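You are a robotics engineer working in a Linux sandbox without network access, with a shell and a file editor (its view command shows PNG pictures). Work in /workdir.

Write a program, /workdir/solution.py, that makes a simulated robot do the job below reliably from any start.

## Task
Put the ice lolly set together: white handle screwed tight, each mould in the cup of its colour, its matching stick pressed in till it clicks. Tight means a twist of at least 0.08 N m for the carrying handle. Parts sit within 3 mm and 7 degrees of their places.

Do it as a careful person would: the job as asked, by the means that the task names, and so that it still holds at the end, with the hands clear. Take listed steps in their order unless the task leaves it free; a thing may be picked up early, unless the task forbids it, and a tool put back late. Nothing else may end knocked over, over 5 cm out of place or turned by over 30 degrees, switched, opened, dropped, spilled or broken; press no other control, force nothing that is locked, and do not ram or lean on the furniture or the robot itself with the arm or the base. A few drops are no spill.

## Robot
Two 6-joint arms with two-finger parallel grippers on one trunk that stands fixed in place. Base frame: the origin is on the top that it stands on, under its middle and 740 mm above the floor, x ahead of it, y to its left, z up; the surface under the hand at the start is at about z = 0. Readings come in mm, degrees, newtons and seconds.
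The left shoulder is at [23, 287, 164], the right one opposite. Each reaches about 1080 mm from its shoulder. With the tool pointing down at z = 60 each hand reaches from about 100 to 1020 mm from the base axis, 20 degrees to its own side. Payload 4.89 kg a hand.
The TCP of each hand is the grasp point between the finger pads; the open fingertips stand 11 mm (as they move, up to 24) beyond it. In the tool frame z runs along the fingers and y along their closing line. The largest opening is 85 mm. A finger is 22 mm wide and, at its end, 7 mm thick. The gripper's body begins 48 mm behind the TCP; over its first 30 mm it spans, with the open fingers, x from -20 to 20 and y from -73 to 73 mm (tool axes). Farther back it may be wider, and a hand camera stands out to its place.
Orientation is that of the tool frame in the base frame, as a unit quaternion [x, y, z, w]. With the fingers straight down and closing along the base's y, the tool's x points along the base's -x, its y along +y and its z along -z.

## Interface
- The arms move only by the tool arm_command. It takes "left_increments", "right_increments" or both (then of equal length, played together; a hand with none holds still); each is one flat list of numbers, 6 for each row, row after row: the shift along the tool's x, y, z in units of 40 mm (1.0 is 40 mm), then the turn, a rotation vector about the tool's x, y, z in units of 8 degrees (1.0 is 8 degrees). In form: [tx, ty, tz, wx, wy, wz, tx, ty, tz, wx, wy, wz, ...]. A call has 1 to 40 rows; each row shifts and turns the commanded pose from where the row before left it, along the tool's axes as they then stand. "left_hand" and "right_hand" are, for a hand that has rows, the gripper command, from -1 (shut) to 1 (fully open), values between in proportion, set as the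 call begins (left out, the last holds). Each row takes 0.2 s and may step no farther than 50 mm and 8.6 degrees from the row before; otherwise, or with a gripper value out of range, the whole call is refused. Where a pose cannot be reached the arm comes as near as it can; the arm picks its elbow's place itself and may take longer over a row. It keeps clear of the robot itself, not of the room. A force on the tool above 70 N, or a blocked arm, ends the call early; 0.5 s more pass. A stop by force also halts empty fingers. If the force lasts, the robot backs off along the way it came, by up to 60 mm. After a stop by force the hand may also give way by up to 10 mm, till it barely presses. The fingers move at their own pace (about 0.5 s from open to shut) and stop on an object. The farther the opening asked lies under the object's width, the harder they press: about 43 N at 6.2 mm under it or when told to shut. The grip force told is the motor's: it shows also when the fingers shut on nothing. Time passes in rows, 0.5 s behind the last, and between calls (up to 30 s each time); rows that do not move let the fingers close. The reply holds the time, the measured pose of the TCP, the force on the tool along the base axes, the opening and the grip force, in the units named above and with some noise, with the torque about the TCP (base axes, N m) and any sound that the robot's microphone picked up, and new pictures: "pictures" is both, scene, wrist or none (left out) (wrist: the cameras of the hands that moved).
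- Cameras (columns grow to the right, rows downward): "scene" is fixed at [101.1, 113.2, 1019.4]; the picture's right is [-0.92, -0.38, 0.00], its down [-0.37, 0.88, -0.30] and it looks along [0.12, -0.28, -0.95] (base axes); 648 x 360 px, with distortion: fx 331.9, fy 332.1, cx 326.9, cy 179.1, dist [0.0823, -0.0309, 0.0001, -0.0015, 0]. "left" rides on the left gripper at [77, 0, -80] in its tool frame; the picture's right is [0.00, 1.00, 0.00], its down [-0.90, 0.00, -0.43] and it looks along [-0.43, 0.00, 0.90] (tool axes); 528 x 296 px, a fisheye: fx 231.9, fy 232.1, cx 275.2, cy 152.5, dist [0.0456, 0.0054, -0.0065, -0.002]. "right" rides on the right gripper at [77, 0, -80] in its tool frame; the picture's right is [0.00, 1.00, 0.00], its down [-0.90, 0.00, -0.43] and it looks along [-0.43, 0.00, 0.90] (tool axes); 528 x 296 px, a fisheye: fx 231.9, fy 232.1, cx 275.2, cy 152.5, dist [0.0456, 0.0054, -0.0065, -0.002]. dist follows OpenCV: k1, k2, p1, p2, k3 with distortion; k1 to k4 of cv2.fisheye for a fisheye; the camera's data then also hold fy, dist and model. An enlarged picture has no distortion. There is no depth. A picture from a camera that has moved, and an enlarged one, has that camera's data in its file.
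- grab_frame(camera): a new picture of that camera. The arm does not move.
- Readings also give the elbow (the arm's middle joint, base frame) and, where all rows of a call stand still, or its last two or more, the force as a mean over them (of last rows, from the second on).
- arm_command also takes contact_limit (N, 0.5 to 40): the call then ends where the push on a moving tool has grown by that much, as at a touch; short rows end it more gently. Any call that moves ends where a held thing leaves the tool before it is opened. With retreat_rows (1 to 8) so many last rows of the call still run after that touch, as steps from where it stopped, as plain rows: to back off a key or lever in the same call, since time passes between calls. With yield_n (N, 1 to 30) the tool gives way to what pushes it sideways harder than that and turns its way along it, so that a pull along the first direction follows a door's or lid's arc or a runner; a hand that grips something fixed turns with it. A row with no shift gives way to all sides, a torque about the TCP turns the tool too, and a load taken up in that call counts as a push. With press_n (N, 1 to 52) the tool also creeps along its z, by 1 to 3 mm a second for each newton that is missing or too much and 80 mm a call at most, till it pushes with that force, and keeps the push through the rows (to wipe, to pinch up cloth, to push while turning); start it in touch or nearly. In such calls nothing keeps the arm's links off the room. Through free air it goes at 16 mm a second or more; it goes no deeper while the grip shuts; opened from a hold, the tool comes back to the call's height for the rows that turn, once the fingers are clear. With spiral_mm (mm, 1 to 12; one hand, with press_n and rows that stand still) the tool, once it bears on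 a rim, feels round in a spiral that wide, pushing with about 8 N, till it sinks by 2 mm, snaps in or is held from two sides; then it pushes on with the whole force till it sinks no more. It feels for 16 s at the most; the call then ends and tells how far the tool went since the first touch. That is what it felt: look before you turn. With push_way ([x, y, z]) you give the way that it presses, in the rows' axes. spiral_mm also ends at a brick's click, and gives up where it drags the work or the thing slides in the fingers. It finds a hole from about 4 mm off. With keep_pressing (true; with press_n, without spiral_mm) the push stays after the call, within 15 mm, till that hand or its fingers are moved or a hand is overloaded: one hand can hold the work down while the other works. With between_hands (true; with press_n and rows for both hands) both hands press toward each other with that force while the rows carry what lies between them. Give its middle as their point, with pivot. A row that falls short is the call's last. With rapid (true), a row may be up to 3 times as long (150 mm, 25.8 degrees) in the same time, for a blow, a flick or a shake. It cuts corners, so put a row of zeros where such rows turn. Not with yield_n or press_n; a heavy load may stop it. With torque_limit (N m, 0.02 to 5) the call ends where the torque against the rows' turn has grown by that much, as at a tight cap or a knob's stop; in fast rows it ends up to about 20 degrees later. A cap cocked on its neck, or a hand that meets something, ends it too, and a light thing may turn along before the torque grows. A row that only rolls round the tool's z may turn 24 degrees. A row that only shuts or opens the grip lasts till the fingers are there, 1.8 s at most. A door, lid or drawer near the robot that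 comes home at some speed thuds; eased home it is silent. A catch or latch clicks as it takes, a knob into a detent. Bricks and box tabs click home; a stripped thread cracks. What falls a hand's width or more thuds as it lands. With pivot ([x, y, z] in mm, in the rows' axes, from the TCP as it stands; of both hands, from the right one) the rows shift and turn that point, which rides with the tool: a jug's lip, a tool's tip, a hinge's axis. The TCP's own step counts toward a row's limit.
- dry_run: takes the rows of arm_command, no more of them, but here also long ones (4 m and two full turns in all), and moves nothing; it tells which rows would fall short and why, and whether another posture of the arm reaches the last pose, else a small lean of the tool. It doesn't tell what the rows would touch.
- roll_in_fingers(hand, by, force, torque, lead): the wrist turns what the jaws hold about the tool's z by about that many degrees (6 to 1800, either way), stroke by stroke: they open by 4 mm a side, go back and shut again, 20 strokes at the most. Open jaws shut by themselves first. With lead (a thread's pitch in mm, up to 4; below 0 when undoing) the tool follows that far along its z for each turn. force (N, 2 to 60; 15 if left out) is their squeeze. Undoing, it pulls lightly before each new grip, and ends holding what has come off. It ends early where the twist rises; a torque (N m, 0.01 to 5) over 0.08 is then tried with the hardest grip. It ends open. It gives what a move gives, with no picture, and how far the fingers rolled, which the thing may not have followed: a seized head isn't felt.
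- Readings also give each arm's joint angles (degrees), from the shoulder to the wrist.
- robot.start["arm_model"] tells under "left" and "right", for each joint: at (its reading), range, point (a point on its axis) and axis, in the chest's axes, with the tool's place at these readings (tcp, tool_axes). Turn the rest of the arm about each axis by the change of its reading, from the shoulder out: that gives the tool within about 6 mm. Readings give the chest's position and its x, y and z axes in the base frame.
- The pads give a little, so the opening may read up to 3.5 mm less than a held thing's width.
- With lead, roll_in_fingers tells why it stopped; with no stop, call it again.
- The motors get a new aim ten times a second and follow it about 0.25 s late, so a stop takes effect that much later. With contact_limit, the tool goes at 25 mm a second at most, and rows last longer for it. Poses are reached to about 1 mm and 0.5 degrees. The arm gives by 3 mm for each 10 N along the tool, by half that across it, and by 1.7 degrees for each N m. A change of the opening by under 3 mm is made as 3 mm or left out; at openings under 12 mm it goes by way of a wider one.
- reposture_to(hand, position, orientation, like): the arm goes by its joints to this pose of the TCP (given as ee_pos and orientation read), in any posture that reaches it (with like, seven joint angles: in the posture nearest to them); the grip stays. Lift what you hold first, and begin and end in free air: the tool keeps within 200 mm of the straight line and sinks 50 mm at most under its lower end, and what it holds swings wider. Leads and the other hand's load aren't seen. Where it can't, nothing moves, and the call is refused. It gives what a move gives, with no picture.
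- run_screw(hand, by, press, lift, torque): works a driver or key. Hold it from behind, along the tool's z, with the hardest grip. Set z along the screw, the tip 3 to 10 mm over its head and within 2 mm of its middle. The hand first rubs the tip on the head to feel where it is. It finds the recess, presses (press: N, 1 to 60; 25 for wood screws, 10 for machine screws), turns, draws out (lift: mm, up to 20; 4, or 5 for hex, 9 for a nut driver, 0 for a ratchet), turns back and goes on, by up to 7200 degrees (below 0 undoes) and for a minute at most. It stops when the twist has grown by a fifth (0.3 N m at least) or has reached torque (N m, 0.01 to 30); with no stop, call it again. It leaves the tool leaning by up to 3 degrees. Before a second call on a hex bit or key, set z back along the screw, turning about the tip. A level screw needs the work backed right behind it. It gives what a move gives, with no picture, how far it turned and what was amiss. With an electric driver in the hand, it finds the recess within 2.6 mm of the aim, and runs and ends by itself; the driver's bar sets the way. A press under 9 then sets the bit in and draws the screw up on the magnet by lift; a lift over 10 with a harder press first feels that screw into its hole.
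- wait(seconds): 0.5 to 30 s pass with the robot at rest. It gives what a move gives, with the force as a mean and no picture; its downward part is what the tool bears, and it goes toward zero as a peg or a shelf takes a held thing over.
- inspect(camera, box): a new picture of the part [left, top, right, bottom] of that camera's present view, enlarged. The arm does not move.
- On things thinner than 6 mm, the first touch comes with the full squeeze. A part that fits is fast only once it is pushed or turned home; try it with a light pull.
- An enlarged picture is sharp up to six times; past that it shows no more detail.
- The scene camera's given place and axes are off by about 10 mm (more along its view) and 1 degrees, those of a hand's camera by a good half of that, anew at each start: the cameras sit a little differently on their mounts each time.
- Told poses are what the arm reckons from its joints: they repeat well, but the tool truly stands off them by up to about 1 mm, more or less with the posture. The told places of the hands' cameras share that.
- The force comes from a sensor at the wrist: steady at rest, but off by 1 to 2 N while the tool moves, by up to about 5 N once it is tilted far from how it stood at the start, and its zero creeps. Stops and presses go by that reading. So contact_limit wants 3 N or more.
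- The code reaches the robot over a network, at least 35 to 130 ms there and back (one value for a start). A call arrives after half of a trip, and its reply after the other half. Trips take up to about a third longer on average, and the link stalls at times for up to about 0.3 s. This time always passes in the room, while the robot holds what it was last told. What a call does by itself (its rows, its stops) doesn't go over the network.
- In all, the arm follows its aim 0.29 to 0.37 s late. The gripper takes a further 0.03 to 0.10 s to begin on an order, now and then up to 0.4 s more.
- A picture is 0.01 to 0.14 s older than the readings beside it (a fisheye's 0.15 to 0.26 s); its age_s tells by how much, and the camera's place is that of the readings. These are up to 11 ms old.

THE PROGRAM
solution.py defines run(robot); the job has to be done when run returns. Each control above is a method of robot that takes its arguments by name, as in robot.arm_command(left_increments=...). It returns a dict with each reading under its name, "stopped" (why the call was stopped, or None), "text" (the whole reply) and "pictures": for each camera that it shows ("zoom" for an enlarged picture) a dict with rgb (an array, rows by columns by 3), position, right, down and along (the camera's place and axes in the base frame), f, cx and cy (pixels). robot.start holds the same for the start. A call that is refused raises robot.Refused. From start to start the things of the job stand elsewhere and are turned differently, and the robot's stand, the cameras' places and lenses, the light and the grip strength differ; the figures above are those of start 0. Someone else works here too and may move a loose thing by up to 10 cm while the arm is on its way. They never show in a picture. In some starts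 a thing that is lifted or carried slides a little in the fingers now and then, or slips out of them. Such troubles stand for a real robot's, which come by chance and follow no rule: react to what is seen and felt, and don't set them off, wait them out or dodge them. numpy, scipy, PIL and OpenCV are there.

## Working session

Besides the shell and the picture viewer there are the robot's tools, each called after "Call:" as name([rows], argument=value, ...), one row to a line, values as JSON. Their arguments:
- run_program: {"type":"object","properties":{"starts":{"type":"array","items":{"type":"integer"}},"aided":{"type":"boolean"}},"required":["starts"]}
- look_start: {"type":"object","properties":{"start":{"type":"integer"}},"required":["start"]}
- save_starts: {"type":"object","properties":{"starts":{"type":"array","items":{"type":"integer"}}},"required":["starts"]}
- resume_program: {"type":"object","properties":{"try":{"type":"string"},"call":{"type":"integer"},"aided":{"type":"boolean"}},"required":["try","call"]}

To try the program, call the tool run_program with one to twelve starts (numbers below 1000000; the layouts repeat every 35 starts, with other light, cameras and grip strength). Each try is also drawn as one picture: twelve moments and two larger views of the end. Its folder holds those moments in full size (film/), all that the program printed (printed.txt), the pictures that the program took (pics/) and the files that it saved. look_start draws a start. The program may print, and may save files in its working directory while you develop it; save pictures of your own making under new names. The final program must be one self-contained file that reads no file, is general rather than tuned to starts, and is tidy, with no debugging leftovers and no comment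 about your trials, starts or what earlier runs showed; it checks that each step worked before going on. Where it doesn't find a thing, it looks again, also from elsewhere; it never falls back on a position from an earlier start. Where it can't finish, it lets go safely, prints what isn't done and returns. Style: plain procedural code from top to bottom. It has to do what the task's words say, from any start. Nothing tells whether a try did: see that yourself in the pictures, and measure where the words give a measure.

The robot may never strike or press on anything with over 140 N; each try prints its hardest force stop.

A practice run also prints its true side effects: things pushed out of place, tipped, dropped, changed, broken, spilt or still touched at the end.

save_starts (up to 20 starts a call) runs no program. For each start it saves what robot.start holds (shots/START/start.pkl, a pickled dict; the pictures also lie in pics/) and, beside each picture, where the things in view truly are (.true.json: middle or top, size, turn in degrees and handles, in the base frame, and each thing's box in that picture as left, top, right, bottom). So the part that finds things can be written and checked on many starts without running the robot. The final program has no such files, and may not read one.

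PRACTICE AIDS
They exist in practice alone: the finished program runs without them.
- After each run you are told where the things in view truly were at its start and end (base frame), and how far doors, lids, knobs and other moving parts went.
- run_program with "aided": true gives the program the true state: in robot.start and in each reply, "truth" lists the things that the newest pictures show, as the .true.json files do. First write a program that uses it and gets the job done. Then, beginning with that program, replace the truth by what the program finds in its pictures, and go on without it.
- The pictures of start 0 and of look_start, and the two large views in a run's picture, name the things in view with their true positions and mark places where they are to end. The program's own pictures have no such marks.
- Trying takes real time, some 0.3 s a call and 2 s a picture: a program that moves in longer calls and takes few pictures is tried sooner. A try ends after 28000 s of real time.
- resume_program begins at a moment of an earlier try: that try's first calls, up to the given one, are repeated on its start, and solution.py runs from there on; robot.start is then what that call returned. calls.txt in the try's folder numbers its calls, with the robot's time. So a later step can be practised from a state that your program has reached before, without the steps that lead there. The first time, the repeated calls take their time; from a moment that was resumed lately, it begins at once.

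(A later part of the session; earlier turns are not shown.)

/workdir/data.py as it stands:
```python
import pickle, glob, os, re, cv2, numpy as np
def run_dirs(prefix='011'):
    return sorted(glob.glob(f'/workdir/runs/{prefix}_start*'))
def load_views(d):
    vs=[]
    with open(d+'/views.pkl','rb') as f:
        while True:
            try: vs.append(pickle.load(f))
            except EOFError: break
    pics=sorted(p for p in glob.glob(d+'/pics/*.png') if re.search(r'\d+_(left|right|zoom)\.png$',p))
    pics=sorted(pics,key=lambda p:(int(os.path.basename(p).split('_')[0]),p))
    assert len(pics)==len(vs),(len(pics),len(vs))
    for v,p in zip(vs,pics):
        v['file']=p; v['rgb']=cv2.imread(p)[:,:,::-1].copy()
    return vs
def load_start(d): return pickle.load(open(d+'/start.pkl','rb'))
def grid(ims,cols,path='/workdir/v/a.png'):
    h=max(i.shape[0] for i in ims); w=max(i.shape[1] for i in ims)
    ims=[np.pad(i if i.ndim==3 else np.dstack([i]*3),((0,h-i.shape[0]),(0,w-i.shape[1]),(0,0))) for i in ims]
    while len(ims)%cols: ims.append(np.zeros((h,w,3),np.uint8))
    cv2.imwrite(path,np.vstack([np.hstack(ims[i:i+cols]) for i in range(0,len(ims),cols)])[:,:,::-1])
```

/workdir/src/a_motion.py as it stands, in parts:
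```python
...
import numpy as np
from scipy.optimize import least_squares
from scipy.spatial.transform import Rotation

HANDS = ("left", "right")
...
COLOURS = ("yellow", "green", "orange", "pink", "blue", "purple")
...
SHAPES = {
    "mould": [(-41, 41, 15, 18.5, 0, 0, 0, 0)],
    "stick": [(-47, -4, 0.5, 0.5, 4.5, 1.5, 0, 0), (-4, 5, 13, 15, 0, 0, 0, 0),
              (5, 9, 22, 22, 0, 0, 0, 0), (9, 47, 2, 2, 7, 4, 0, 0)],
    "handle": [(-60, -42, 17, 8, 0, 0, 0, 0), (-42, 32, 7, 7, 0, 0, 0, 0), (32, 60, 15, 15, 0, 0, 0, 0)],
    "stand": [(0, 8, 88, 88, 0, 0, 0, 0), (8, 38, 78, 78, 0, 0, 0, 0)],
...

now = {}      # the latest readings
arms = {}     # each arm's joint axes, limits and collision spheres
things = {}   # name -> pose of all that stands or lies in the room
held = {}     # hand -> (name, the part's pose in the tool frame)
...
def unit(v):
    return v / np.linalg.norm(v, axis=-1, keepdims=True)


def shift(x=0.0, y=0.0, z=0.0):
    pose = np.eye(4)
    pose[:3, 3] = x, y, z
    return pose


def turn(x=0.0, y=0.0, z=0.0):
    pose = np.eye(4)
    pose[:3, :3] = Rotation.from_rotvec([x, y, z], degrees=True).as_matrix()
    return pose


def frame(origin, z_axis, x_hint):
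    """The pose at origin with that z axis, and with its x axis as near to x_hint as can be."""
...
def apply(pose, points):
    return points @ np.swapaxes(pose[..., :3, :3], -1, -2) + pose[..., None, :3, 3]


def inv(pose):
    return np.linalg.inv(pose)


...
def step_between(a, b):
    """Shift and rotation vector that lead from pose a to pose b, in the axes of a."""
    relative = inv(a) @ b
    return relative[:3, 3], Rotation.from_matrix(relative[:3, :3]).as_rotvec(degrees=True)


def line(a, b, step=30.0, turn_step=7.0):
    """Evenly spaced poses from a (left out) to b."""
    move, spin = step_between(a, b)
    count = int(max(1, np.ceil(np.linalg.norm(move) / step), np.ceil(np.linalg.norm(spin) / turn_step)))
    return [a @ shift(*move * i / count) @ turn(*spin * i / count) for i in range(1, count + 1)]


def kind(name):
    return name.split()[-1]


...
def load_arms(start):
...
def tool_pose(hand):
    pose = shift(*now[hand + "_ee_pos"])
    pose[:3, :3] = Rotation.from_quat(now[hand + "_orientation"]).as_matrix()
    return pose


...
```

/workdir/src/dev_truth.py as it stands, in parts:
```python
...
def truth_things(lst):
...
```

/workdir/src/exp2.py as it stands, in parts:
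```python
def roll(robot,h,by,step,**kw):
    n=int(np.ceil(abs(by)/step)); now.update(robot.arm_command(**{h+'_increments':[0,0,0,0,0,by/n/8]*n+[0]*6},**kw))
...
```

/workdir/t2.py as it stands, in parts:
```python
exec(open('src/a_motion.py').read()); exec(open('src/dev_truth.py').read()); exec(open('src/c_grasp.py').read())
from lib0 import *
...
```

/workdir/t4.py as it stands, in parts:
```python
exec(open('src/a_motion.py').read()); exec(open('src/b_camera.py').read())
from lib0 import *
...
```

View /workdir/v/a.png

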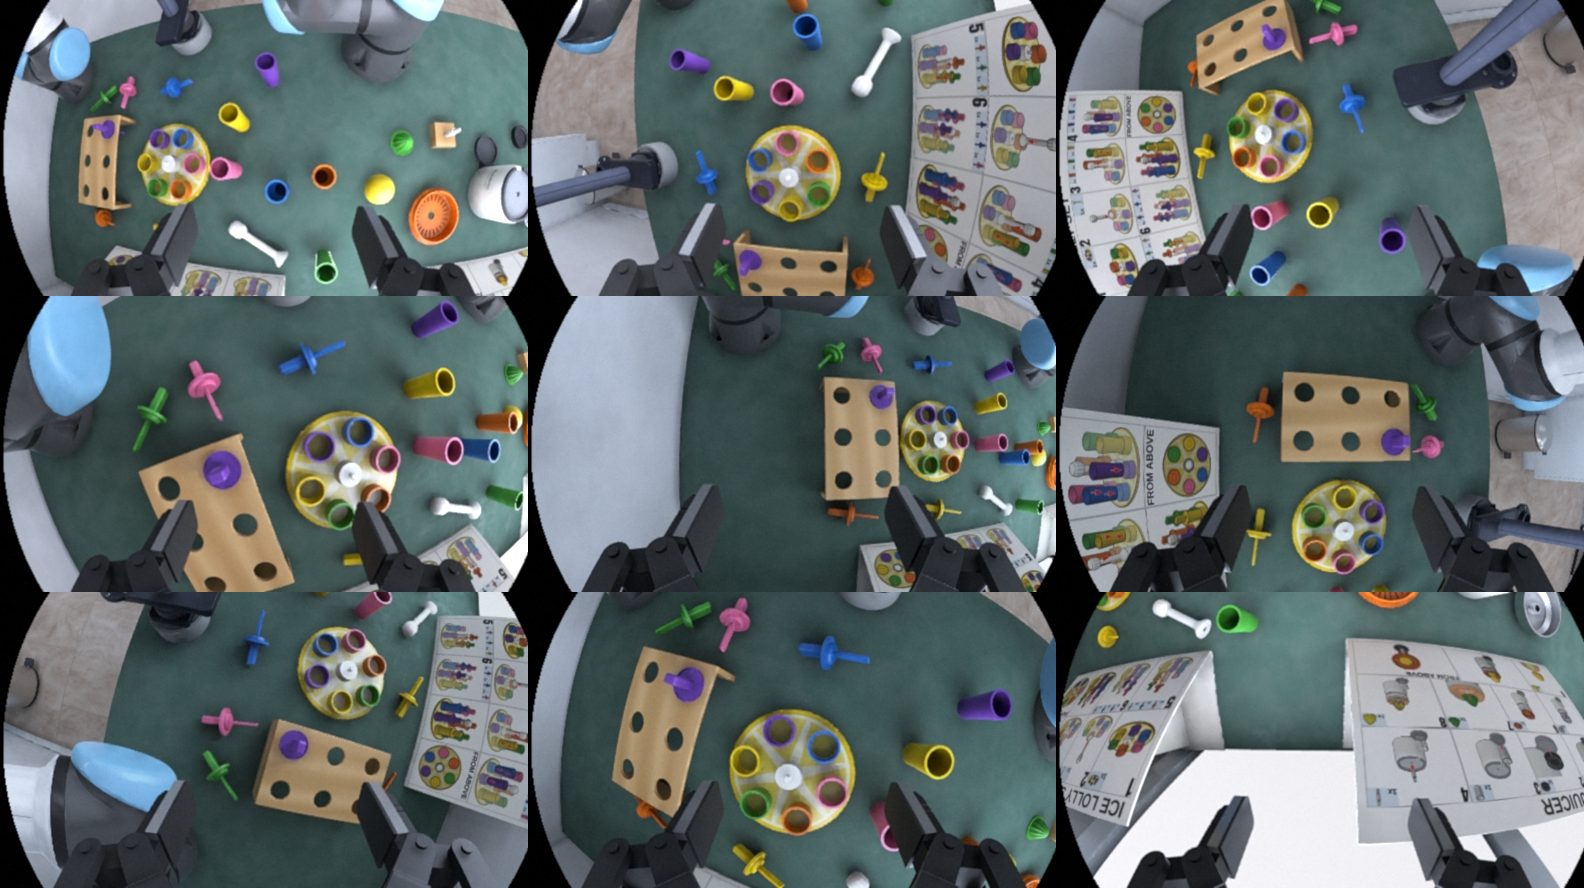

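```bash
cd /workdir && python3 -c "
from data import *
grid([load_views(d)[9]['rgb'] for d in run_dirs()],3)
grid([cv2.resize(v['rgb'],(264,264),interpolation=cv2.INTER_AREA) for d in run_dirs() for v in load_views(d)[10:13]],6,'v/b.png')
"
```

```text
(no output)
```

View /workdir/v/a.png

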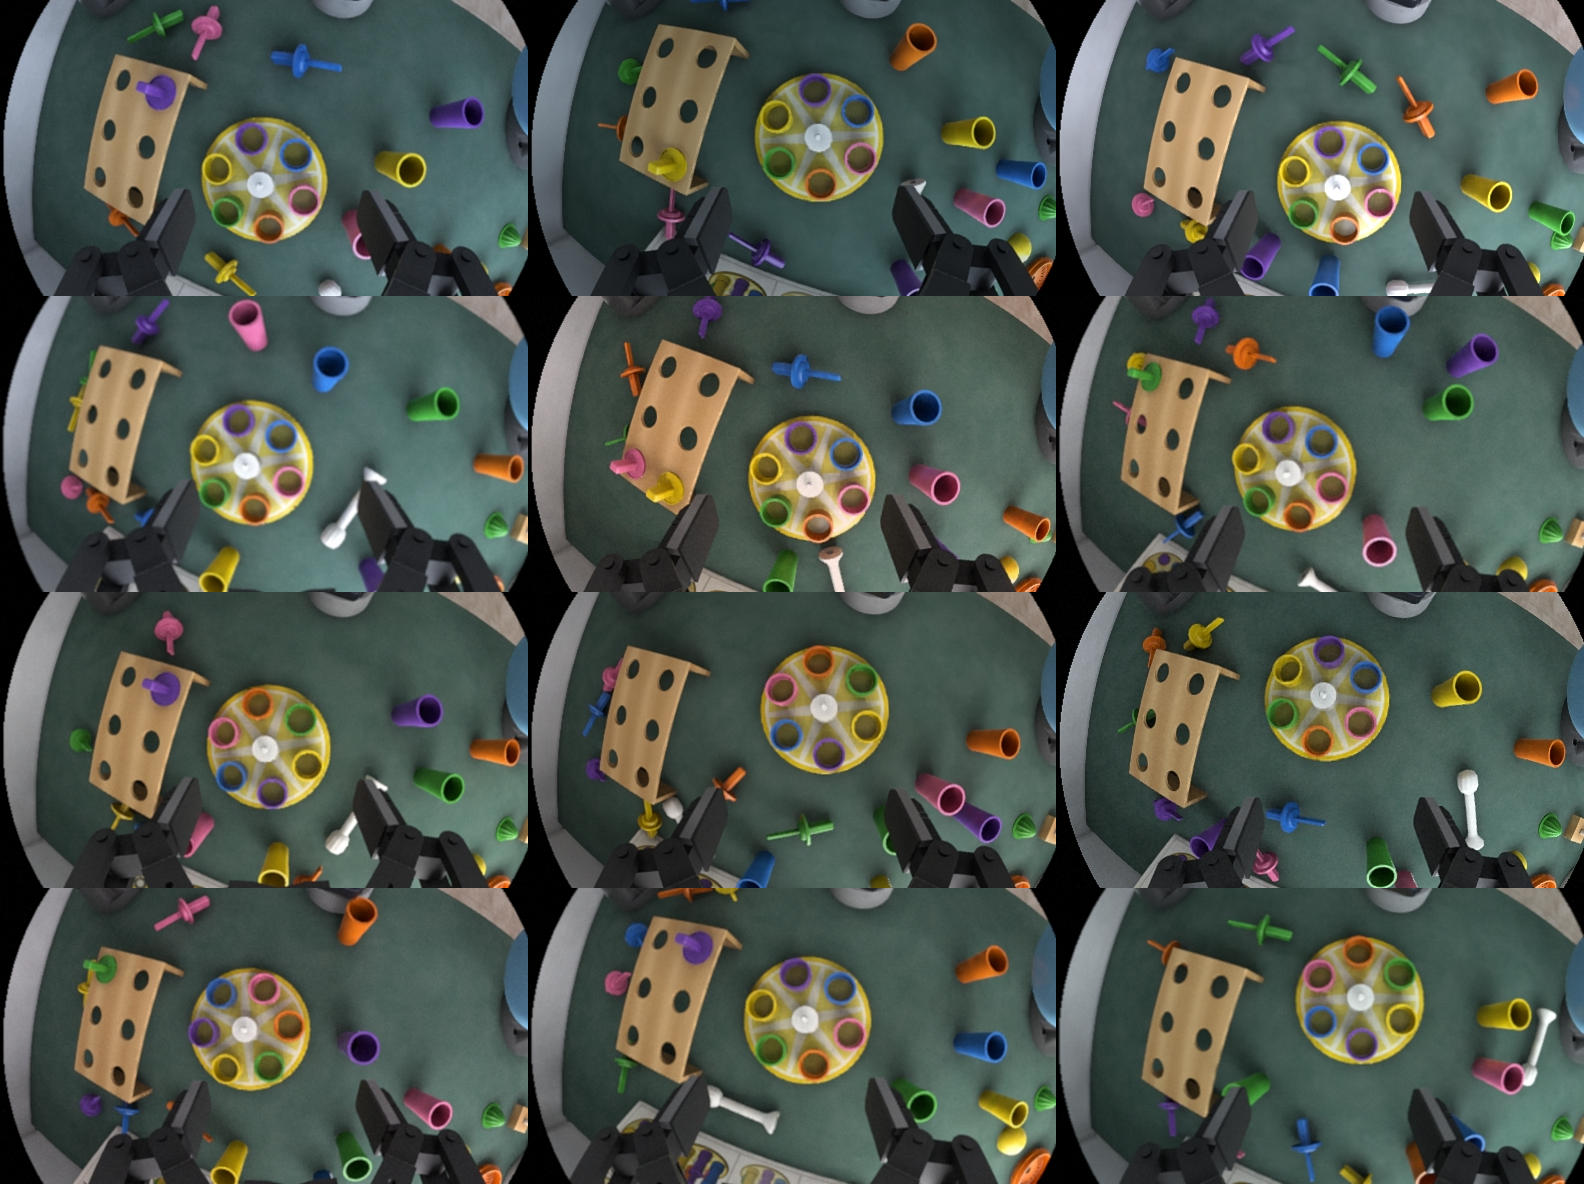

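View /workdir/v/b.png

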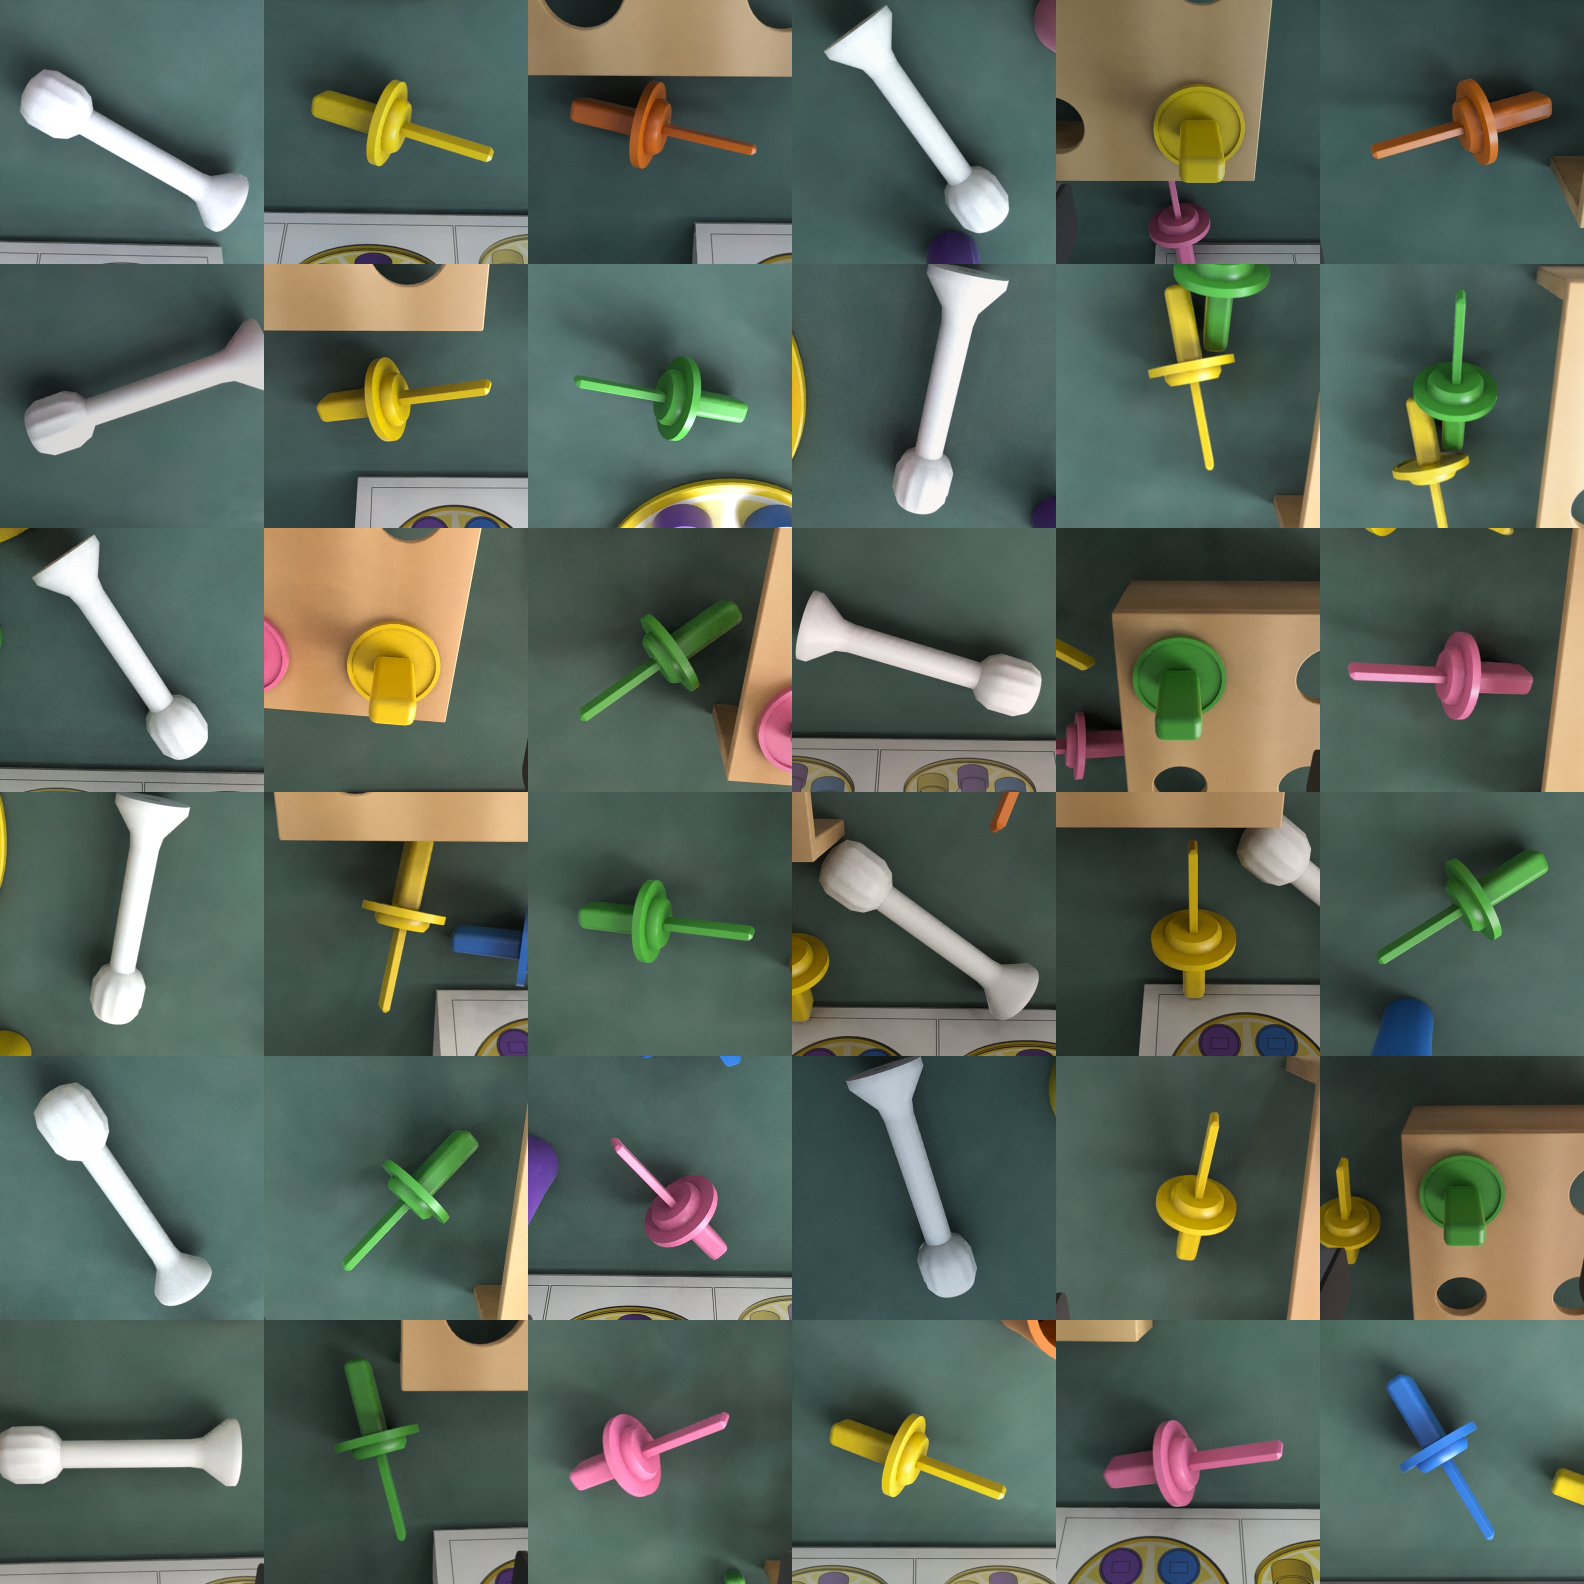

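```bash
cd /workdir && cat > t5.py <<'EOF'
from data import *
import matplotlib; matplotlib.use('Agg'); import matplotlib.pyplot as plt
fig,ax=plt.subplots(3,1,figsize=(16,14))
P=[[],[]]
for d in run_dirs():
    out=[]
    for v in load_views(d)[2:]:
        rgb=v['rgb'].astype(np.float32)
        hsv=cv2.cvtColor(cv2.GaussianBlur(rgb,(0,0),1)/255,cv2.COLOR_RGB2HSV)
        m=(hsv[...,0]>130)&(hsv[...,0]<195)&(hsv[...,1]>0.12)&(hsv[...,1]<0.5)&(hsv[...,2]>0.12)
        t=np.median(rgb[m],axis=0)
        out.append(f"{v['hand'][0]}{t[0]/t[1]:.2f},{t[2]/t[1]:.2f},{t[1]:.0f}")
        g=np.array([0.7,1,0.93])/(t/t[1])
        z=v['dist'] is None
        im=cv2.GaussianBlur(rgb,(0,0),1.0 if z else 0.5)
        h2=cv2.cvtColor(im*g.astype(np.float32)/255,cv2.COLOR_RGB2HSV).reshape(-1,3)
        idx=np.random.choice(len(h2),3000 if z else 5000)
        P[z].append(np.c_[h2[idx],rgb.reshape(-1,3)[idx]/255,h2[idx,2]/t[1]*255])
    print(d[-3:],' '.join(out))
for z in (0,1):
    p=np.vstack(P[z]); p=p[p[:,2]>0.1]
    ax[z].scatter(p[:,0],p[:,1],c=p[:,3:6],s=2,linewidths=0); ax[z].set_xticks(range(0,361,10)); ax[z].set_xlim(0,360); ax[z].grid(alpha=.3)
p=np.vstack(P[1]); ax[2].scatter(p[:,6],p[:,1],c=p[:,3:6]*0.9,s=2,linewidths=0)
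plt.tight_layout(); plt.savefig('v/a.png',dpi=95)
EOF
python3 t5.py
```

```text
Traceback (most recent call last):
  File "/workdir/t5.py", line 2, in <module>
    import matplotlib; matplotlib.use('Agg'); import matplotlib.pyplot as plt
    ^^^^^^^^^^^^^^^^^
ModuleNotFoundError: No module named 'matplotlib'
```

```bash
cd /workdir && cat > t5.py <<'EOF'
from data import *
P=[[],[]]
for d in run_dirs():
    out=[]
    for v in load_views(d)[2:]:
        rgb=v['rgb'].astype(np.float32)
        hsv=cv2.cvtColor(cv2.GaussianBlur(rgb,(0,0),1)/255,cv2.COLOR_RGB2HSV)
        m=(hsv[...,0]>130)&(hsv[...,0]<195)&(hsv[...,1]>0.12)&(hsv[...,1]<0.5)&(hsv[...,2]>0.12)
        t=np.median(rgb[m],axis=0)
        out.append(f"{v['hand'][0]}{t[0]/t[1]:.2f},{t[2]/t[1]:.2f},{t[1]:.0f}")
        g=np.array([0.7,1,0.93])/(t/t[1])
        z=v['dist'] is None
        im=cv2.GaussianBlur(rgb,(0,0),1.0 if z else 0.5)
        h2=cv2.cvtColor(im*g.astype(np.float32)/255,cv2.COLOR_RGB2HSV).reshape(-1,3)
        idx=np.random.choice(len(h2),6000 if z else 8000)
        P[z].append(np.c_[h2[idx],rgb.reshape(-1,3)[idx],h2[idx,2]/t[1]*255])
    print(d[-3:],' '.join(out))
ims=[]
for z in (0,1,2):
    p=np.vstack(P[min(z,1)]); p=p[p[:,2]>0.1]
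    im=np.zeros((420,1460,3),np.uint8)
    for x in range(0,361,10): cv2.line(im,(x*4,0),(x*4,400),(40,40,40)); cv2.putText(im,str(x if z<2 else x/80),(x*4,415),0,0.33,(255,255,255))
    for y in range(0,401,40): cv2.line(im,(0,y),(1440,y),(40,40,40))
    X=p[:,0]*4 if z<2 else np.minimum(p[:,6]*320,1450)
    im[(400-p[:,1]*400).astype(int),X.astype(int)]=p[:,3:6]
    ims.append(im)
grid(ims,1)
EOF
python3 t5.py
```

```text
106 l0.76,0.99,116 l0.75,0.98,92 l0.74,0.98,101 l0.74,0.98,90 r0.72,1.00,72 r0.72,1.00,67 r0.73,0.99,73 r0.73,0.99,81 l0.76,0.99,108 r0.73,0.99,86 r0.72,0.99,74 r0.72,1.01,104 l0.77,0.99,116 l0.75,0.99,146
107 l0.73,0.97,90 l0.73,0.95,80 l0.72,0.96,75 l0.72,0.96,67 r0.68,0.97,60 r0.68,0.98,53 r0.71,0.98,66 r0.69,0.97,68 l0.72,0.96,92 r0.70,0.97,71 r0.70,0.98,86 r0.72,0.98,58 r0.69,0.99,72 l0.73,0.94,105 l0.72,0.97,117
108 l0.77,0.96,95 l0.76,0.96,79 l0.77,0.96,78 l0.74,0.95,66 r0.76,0.97,74 r0.76,0.96,80 r0.76,0.98,84 r0.75,0.96,93 l0.76,0.97,88 r0.76,0.96,85 r0.76,0.97,119 r0.77,0.97,100 l0.77,0.95,126
110 l0.76,0.97,119 l0.76,0.97,98 l0.76,0.96,99 l0.76,0.97,86 r0.75,0.96,71 r0.75,0.96,71 r0.74,0.96,84 r0.75,0.97,92 l0.77,0.97,93 r0.75,0.95,97 r0.75,0.95,91 r0.78,0.97,95 r0.77,0.97,103 r0.75,0.97,114 r0.75,0.96,129 l0.79,0.98,174 l0.79,0.97,196
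111 l0.76,0.94,127 l0.77,0.95,99 l0.76,0.95,98 l0.75,0.94,88 r0.82,0.89,73 r0.82,0.88,68 r0.81,0.89,73 r0.81,0.89,81 l0.75,0.93,92 r0.83,0.89,98 r0.82,0.89,87 r0.81,0.88,86 l0.76,0.94,108 l0.76,0.95,133
112 l0.80,0.92,102 l0.81,0.92,93 l0.79,0.91,82 l0.79,0.92,73 r0.79,0.92,66 r0.77,0.91,70 r0.76,0.92,72 r0.78,0.92,86 l0.81,0.91,79 r0.80,0.89,45 r0.79,0.91,77 r0.78,0.93,72 l0.81,0.92,128 l0.81,0.93,135 l0.81,0.92,116
113 l0.77,0.91,116 l0.77,0.92,99 l0.76,0.92,91 l0.76,0.92,87 r0.77,0.89,65 r0.78,0.90,60 r0.78,0.91,77 r0.78,0.91,78 l0.77,0.92,106 r0.78,0.89,76 r0.77,0.90,93 l0.78,0.91,122 r0.79,0.91,77 l0.77,0.91,106 l0.77,0.91,145 r0.80,0.90,91
114 l0.78,0.92,99 l0.78,0.91,81 l0.78,0.92,77 l0.77,0.93,71 r0.81,0.90,62 r0.79,0.89,61 r0.79,0.90,71 r0.79,0.91,76 r0.80,0.90,70 r0.81,0.88,57 l0.77,0.92,91 r0.82,0.90,72 r0.79,0.92,73
115 l0.75,0.95,100 l0.73,0.94,104 l0.73,0.94,86 l0.73,0.95,83 r0.75,0.94,80 r0.75,0.93,71 r0.75,0.93,83 r0.75,0.93,80 l0.74,0.96,115 r0.74,0.92,101 r0.76,0.94,95 r0.75,0.93,106 r0.74,0.93,74 l0.74,0.94,131 l0.73,0.95,124
116 l0.72,0.99,93 l0.71,0.99,75 l0.72,0.99,89 l0.72,0.99,74 r0.81,0.94,63 r0.80,0.92,66 r0.80,0.93,81 r0.81,0.93,80 l0.70,0.99,74 r0.80,0.93,80 r0.80,0.89,46 r0.80,0.93,97 r0.81,0.94,69 r0.80,0.94,79 l0.72,0.99,116 l0.70,0.99,101 l0.73,0.98,103
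117 l0.78,0.91,102 l0.78,0.92,85 l0.78,0.93,81 l0.78,0.92,73 r0.77,0.90,62 r0.77,0.92,71 r0.78,0.91,82 r0.79,0.91,80 r0.78,0.91,90 r0.77,0.92,71 r0.79,0.92,91 l0.78,0.92,118 l0.79,0.93,122 l0.79,0.92,129 l0.78,0.94,125 l0.80,0.94,158
118 l0.77,0.92,104 l0.74,0.92,90 l0.75,0.92,76 l0.74,0.92,74 r0.72,0.91,65 r0.73,0.92,59 r0.72,0.92,72 r0.74,0.91,80 l0.75,0.92,106 r0.76,0.92,86 l0.76,0.92,115 r0.74,0.91,68 l0.76,0.92,125 r0.74,0.90,102 l0.76,0.92,132 l0.78,0.93,130 l0.77,0.94,140 l0.76,0.94,170
```

```bash
cd /workdir && sed -i 's/np.array(\[0.7,1,0.93\])/np.array([0.76,1,0.94])/' t5.py && python3 t5.py >/dev/null
```

```text
(no output)
```

View /workdir/v/a.png

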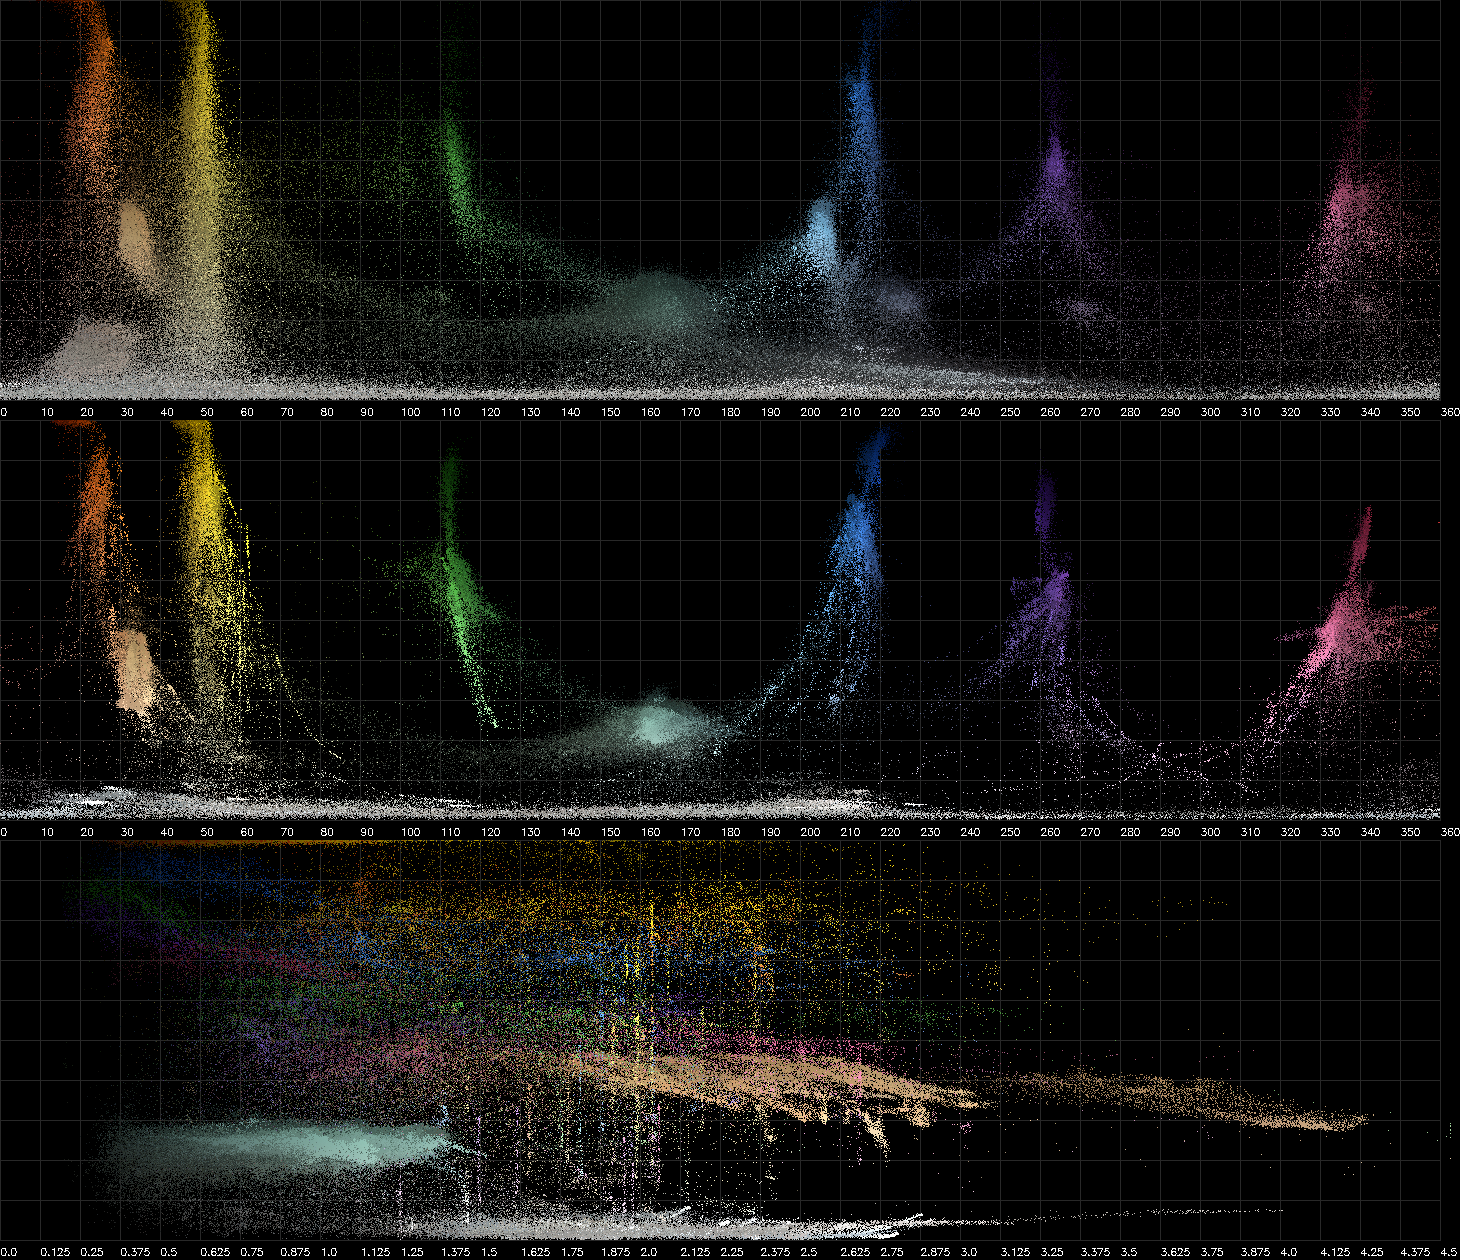

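```bash
cd /workdir
cat > src/b_camera.py <<'EOF'


# ---------------------------------------------------------------- pictures

# Hue, how far it may be off, least and greatest saturation, least brightness.
TINTS = {"yellow": (58, 17, 0.42, 2, 0.12), "green": (112, 24, 0.34, 2, 0.06), "orange": (20, 17, 0.55, 2, 0.1),
         "pink": (333, 32, 0.22, 2, 0.1), "blue": (215, 18, 0.42, 2, 0.08), "purple": (265, 28, 0.28, 2, 0.08),
         "white": (0, 999, -1, 0.13, 0.35), "wood": (34, 10, 0.22, 0.56, 0.2), "table": (162, 28, 0.11, 0.38, 0.08)}
TABLE_RGB = np.array([0.76, 1.0, 0.94])


def camera_pose(view):
    return view["told"] @ cameras[view["hand"]]["mount"]


def project(view, points):
    """The pixels that show points of the base frame."""
    local = apply(inv(camera_pose(view)), points)
    off_axis = np.maximum(np.hypot(local[..., 0], local[..., 1]), 1e-9)
    if view["dist"] is None:
        spread = off_axis / np.maximum(local[..., 2], 1.0)
    else:
        theta = np.minimum(np.arctan2(off_axis, local[..., 2]), 1.4)
        spread = theta * np.polyval([*view["dist"][::-1], 1], theta ** 2)
    return local[..., :2] * (spread / off_axis)[..., None] * view["focal"] + view["centre"]


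def make_view(hand, data):
    return {"hand": hand, "rgb": data["rgb"], "told": frame(data["position"], data["along"], data["right"]),
            "dist": data.get("dist"), "focal": np.array([data["f"], data.get("fy", data["f"])]),
            "centre": np.array([data["cx"], data["cy"]])}


def load_cameras(start):
    for hand in HANDS:
        view = make_view(hand, start["pictures"][hand])
        cameras[hand] = {"lens": view, "on tool": inv(tool_pose(hand)) @ view["told"], "mount": np.eye(4), "gains": np.ones(3)}


def wide_view(robot, hand):
    return make_view(hand, robot.grab_frame(camera=hand)["pictures"][hand])


def close_view(robot, hand, points):
    """An enlarged picture that holds the points."""
    lens = cameras[hand]["lens"]
    pixels = project({**lens, "told": tool_pose(hand) @ cameras[hand]["on tool"]}, points)
    size = np.array(lens["rgb"].shape[1::-1])
    middle = np.clip((pixels.min(axis=0) + pixels.max(axis=0)) / 2, 30, size - 30)
    half = np.ptp(pixels, axis=0).max() / 2 + 12
    box = [*np.maximum(middle - half, 0), *np.minimum(middle + half, size)]
    return make_view(hand, robot.inspect(camera=hand, box=[int(side) for side in box])["pictures"]["zoom"])


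def balance_colours(hand, views):
    """Takes out a camera's colour cast, by the colour of the table."""
    rgb = np.vstack([cv2.blur(view["rgb"], (3, 3)) for view in views])
    hue, saturation, value = cv2.split(cv2.cvtColor(rgb.astype(np.float32) / 255, cv2.COLOR_RGB2HSV))
    table = np.median(rgb[(np.abs(hue - 160) < 40) & (np.abs(saturation - 0.3) < 0.2) & (value > 0.15)], axis=0)
    cameras[hand]["gains"] = TABLE_RGB * table[1] / table


def tint(view, colour):
    """How surely each pixel has a colour, from -1 to 1."""
    if "hsv" not in view:
        rgb = np.where(view["rgb"] > 250, 1, view["rgb"] * cameras[view["hand"]]["gains"] / 255).astype(np.float32)
        rgb = cv2.GaussianBlur(rgb, (0, 0), 0.5 if view["dist"] else 1.0)
        view["hsv"] = cv2.split(cv2.cvtColor(rgb, cv2.COLOR_RGB2HSV))
    if colour not in view:
        hue, saturation, value = view["hsv"]
        middle, half, palest, deepest, darkest = TINTS[colour]
        margins = [(half - np.abs((hue - middle + 180) % 360 - 180)) / 12, (saturation - palest) / 0.12,
                   (deepest - saturation) / 0.1, (value - darkest) / 0.08]
        view[colour] = np.clip(np.min(margins, axis=0), -1, 1)
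    return view[colour]


def read_at(image, pixels):
    """The image's values at the pixels; NaN outside of it."""
    return ndimage.map_coordinates(image, np.moveaxis(pixels[..., ::-1], -1, 0), order=1, cval=np.nan)
EOF
cat > src/b_fit.py <<'EOF'


# ---------------------------------------------------------------- fitting outlines

def cup_place(colour):
    """Where that colour's cup stands on the stand."""
    return turn(z=60 * COLOURS.index(colour)) @ shift(x=CUP_CIRCLE) @ turn(z=-60 * COLOURS.index(colour))


def pieces(name):
    """What shows of a thing: (colour, slices) for each of its colours."""
    if name == "stand":
        return [("yellow", SHAPES["stand"][:1])] + [(colour, [(*CUP, 0, 0, *cup_place(colour)[:2, 3])]) for colour in COLOURS[1:]]
    return [("wood" if name == "holder" else name.split()[0], SHAPES[kind(name)])]


def corners(piece):
    """Points round the two ends of a slice."""
    z0, z1, r0, r1, a, b, x, y = piece
    ring = np.vstack([RING * radius + np.sign(RING) * [a, b] + [x, y] for radius in (r0, r1)])
    return np.column_stack([ring, np.repeat([z0, z1], len(RING))])


def outline(slices, eye):
    """Points on the outline of a solid as it is seen from eye, and the directions that lead out of it there."""
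    look = inv(frame(eye, -eye, [0.8, 0.6, 0.001]))
    points, normals, owners, cones = [], [], [], []
    for number, piece in enumerate(slices):
        ring = corners(piece)
        local = apply(look, ring)
        hull = ring[cv2.convexHull((local[:, :2] / local[:, 2:]).astype(np.float32), returnPoints=False)[:, 0]]
        sides = np.roll(hull, -1, axis=0) - hull
        across = np.cross(sides, unit(hull - eye))
        lengths = np.linalg.norm(across, axis=1) + 1e-9
        ends = np.cumsum(lengths)
        marks = np.arange(1.0, ends[-1], 2.0)
        side = np.searchsorted(ends, marks)
        cones.append(across / lengths[:, None])
        points.append(hull[side] + sides[side] * (1 - (ends[side] - marks) / lengths[side])[:, None])
        normals.append(cones[-1][side])
        owners.append(np.full(len(marks), number))
    points, normals, owners = map(np.concatenate, (points, normals, owners))
    covered = [((points + 0.5 * normals - eye) @ cone.T).max(axis=1) < 0 for cone in cones]
    free = ~np.any(covered, axis=0)
    return points[free], normals[free]


def edges(view, name, pose, reach):
    """Looks across a thing's outline for the edges of its colour.  For each point of the outline: the point, the way
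    out, how far out the edge is (NaN without one), the size of a pixel there, and what shows just inside."""
    eye = camera_pose(view)[:3, 3]
    found = []
    for colour, slices in pieces(name):
        points, normals = outline(slices, apply(inv(pose), eye[None])[0])
        points, normals = apply(pose, points), normals @ pose[:3, :3].T
        grain = np.linalg.norm(points - eye, axis=1) / view["focal"][0]
        steps = np.linspace(-1, 1, 17) * (reach + grain[:, None])
        pixels = project(view, points[:, None] + steps[..., None] * normals[:, None])
        values = read_at(tint(view, colour), pixels)
        crossing = (values[:, :-1] > 0) & (values[:, 1:] <= 0)
        share = values[:, :-1] / np.where(crossing, values[:, :-1] - values[:, 1:], 1)
        offsets = np.where(crossing, steps[:, :-1] + share * np.diff(steps), np.inf)
        offset = offsets[np.arange(len(points)), np.abs(offsets).argmin(axis=1)]
        against = (read_at(tint(view, "table"), pixels[:, 4]) > 0) | (values[:, 4] > 0)
        seen = ~np.isnan(values[:, 8])
        found.append(np.column_stack([points, normals, offset, grain, against])[seen])
    return np.vstack(found)


def equations(found, reach, centre):
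    """Weighted linear equations for the small shift and turn (in the axes of centre) that lay an outline on its edges."""
    found = found[np.isfinite(found[:, 6])]
    points, normals = apply(inv(centre), found[:, :3]), found[:, 3:6] @ centre[:3, :3]
    offset, grain = found[:, 6], found[:, 7]
    weight = (1 - np.minimum(np.abs(offset) / (reach + grain), 1) ** 2) / (1 + 3 * grain)
    return np.hstack([normals, np.radians(np.cross(points, normals))]) * weight[:, None], offset * weight


def fit(views, name, pose, freedom, axes=np.eye(4), reaches=(8, 8, 5, 5, 3, 3, 2, 1.5, 1, 1)):
    """Moves a pose till the thing's outline lies on its edges in all views.  freedom says how far (mm, degrees) it may
    be off along and about the axes."""
    stiffness = np.diag(1 / np.array(freedom, float))
    moved = np.zeros(6)
    for reach in reaches:
        centre = shift(*pose[:3, 3] - axes[:3, 3]) @ axes
        matrix, target = equations(np.vstack([edges(view, name, pose, reach) for view in views]), reach, centre)
        step = np.linalg.lstsq(np.vstack([matrix, stiffness]), np.r_[target, -stiffness @ moved], rcond=None)[0]
        pose = centre @ shift(*step[:3]) @ turn(*step[3:]) @ inv(centre) @ pose
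        moved += step
    return pose


def support(views, name, pose):
    """The share of the outline that lies on edges of the right colour; where it seems hidden, it counts for less."""
    found = np.vstack([edges(view, name, pose, 1.0) for view in views])
    hits = np.isfinite(found[:, 6])
    return hits.sum() / (np.where(hits | (found[:, 8] > 0), 1, 0.4).sum() + 10)


def calibrate(views):
    """Fits the stand's place and how both cameras truly sit on their hands, together."""
    stiffness = np.diag(1 / np.array([99, 99, 1e-3, 1e-3, 1e-3, 99] + [5, 5, 5, 0.7, 0.7, 0.7] * 2))
    moved = np.zeros(18)
    for reach in (12, 12, 9, 9, 6, 6, 4, 4, 3, 2, 2, 1.5, 1, 1, 1):
        matrices, targets = [stiffness], [-stiffness @ moved]
        for view in views:
            found = edges(view, "stand", things["stand"], reach)
            by_stand, target = equations(found, reach, things["stand"])
            by_camera = -equations(found, reach, camera_pose(view))[0]
            matrices.append(np.hstack([by_stand] + [by_camera * (hand == view["hand"]) for hand in HANDS]))
            targets.append(target)
        step = np.linalg.lstsq(np.vstack(matrices), np.concatenate(targets), rcond=None)[0]
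        moved += step
        stand, *mounts = [shift(*part[:3]) @ turn(*part[3:]) for part in step.reshape(3, 6)]
        things["stand"] = things["stand"] @ stand
        for hand, mount in zip(HANDS, mounts):
            cameras[hand]["mount"] = cameras[hand]["mount"] @ mount
EOF
python3 - <<'EOF'
import re
p='/workdir/src/a_motion.py'; s=open(p).read()
s=s.replace("from scipy.optimize import least_squares\n","from scipy import ndimage\n")
s=s.replace("now = {}      # the latest readings\n","CUP = (8, 32, 19.5, 19.5)\nCUP_CIRCLE = 58.5\nRING = np.array([(np.cos(t), np.sin(t)) for t in np.radians(np.arange(4.5, 360, 9))])\n\nnow = {}      # the latest readings\ncameras = {}  # each hand camera's lens, its told and its true place on the hand, and its colour gains\n")
open(p,'w').write(s)
EOF
cat > dv.py <<'EOF'
from data import *
import time
for f in ('a_motion','b_camera','b_fit','b_find','dev_truth'):
    if os.path.exists(f'/workdir/src/{f}.py'): exec(compile(open(f'/workdir/src/{f}.py').read(),f,'exec'))
def setup(d):
    st=load_start(d); now.clear(); now.update(st); load_arms(st); things.clear(); held.clear()
    vs=load_views(d)
    for v in vs:
        v.pop('robot',None)
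        if v['dist'] is not None: v['dist']=list(v['dist'])
    for v in vs[:2]:
        cameras[v['hand']]={'lens':v,'on tool':inv(tool_pose(v['hand']))@v['told'],'mount':np.eye(4),'gains':np.ones(3)}
    for h in HANDS: balance_colours(h,[v for v in vs[2:10] if v['hand']==h])
    T={}
    for v in vs[2:10]: T.update(truth_things(v['truth']))
    return vs,T
def draw(v,items,scale=1,reach=1.0,base=None):
    im=cv2.resize(v['rgb'] if base is None else base,None,fx=scale,fy=scale,interpolation=cv2.INTER_CUBIC).copy()
    for n,P in items:
        f=edges(v,n,P,reach); px=(project(v,f[:,:3])+0.5)*scale-0.5
        for p,r in zip(px,f):
            c=(255,255,255) if np.isfinite(r[6]) else (255,0,0) if r[8] else (0,255,255)
            if np.isfinite(r[6]) and n.startswith('white'): c=(0,0,255)
            cv2.circle(im,(int(round(p[0])),int(round(p[1]))),1 if v['dist'] is None else 0,c,-1)
    return im
def labels(v):
    pal={'table':(20,60,50),'wood':(160,120,80),'white':(255,255,255),'yellow':(255,255,0),'green':(0,255,0),'orange':(255,100,0),'pink':(255,100,180),'blue':(0,80,255),'purple':(150,0,255)}
    im=np.zeros(v['rgb'].shape,np.uint8)
    for c,k in pal.items(): im[tint(v,c)>0]=k
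    return im
EOF
python3 - <<'EOF'
import os; os.chdir('/workdir')
exec(open('dv.py').read())
ims=[]
for d in run_dirs()[:12:3]:
    vs,T=setup(d)
    ims+= [labels(vs[i]) for i in (2,3,9)]
    things['stand']=T['stand'].copy(); t0=time.time()
    calibrate(vs[2:10]); print(d[-3:],round(time.time()-t0,2),np.round(np.r_[step_between(T['stand'],things['stand'])],2),[np.round(np.r_[step_between(np.eye(4),cameras[h]['mount'])],2) for h in HANDS],support(vs[2:10],'stand',things['stand']))
grid(ims,3)
EOF
```

```text
106 0.6 [-0.01  0.06 -0.    0.   -0.   -0.15] [array([ 2.24, -4.21,  1.36,  0.49, -0.24, -0.53]), array([-3.8 ,  4.93,  5.73, -0.24,  0.96, -0.51])] 0.8684767956865012
110 0.57 [-0.51  0.52  0.    0.   -0.    0.21] [array([-2.15,  0.13, 15.15,  0.1 , -0.7 ,  1.01]), array([-4.74, 10.65,  2.04,  0.05,  0.57, -0.68])] 0.8571290990513797
113 0.53 [-0.62  0.48 -0.   -0.   -0.    0.61] [array([ 4.22,  2.75, -1.35, -0.62, -0.77, -0.21]), array([-3.84,  3.5 , -1.75,  0.17,  0.41, -0.64])] 0.8721095526914331
116 0.56 [-0.47  1.07 -0.   -0.   -0.   -0.01] [array([ 2.22,  0.73,  8.56, -0.19,  0.46, -0.16]), array([-6.53, -0.1 , -6.39, -0.18,  0.5 ,  0.24])] 0.8996019255693389
```

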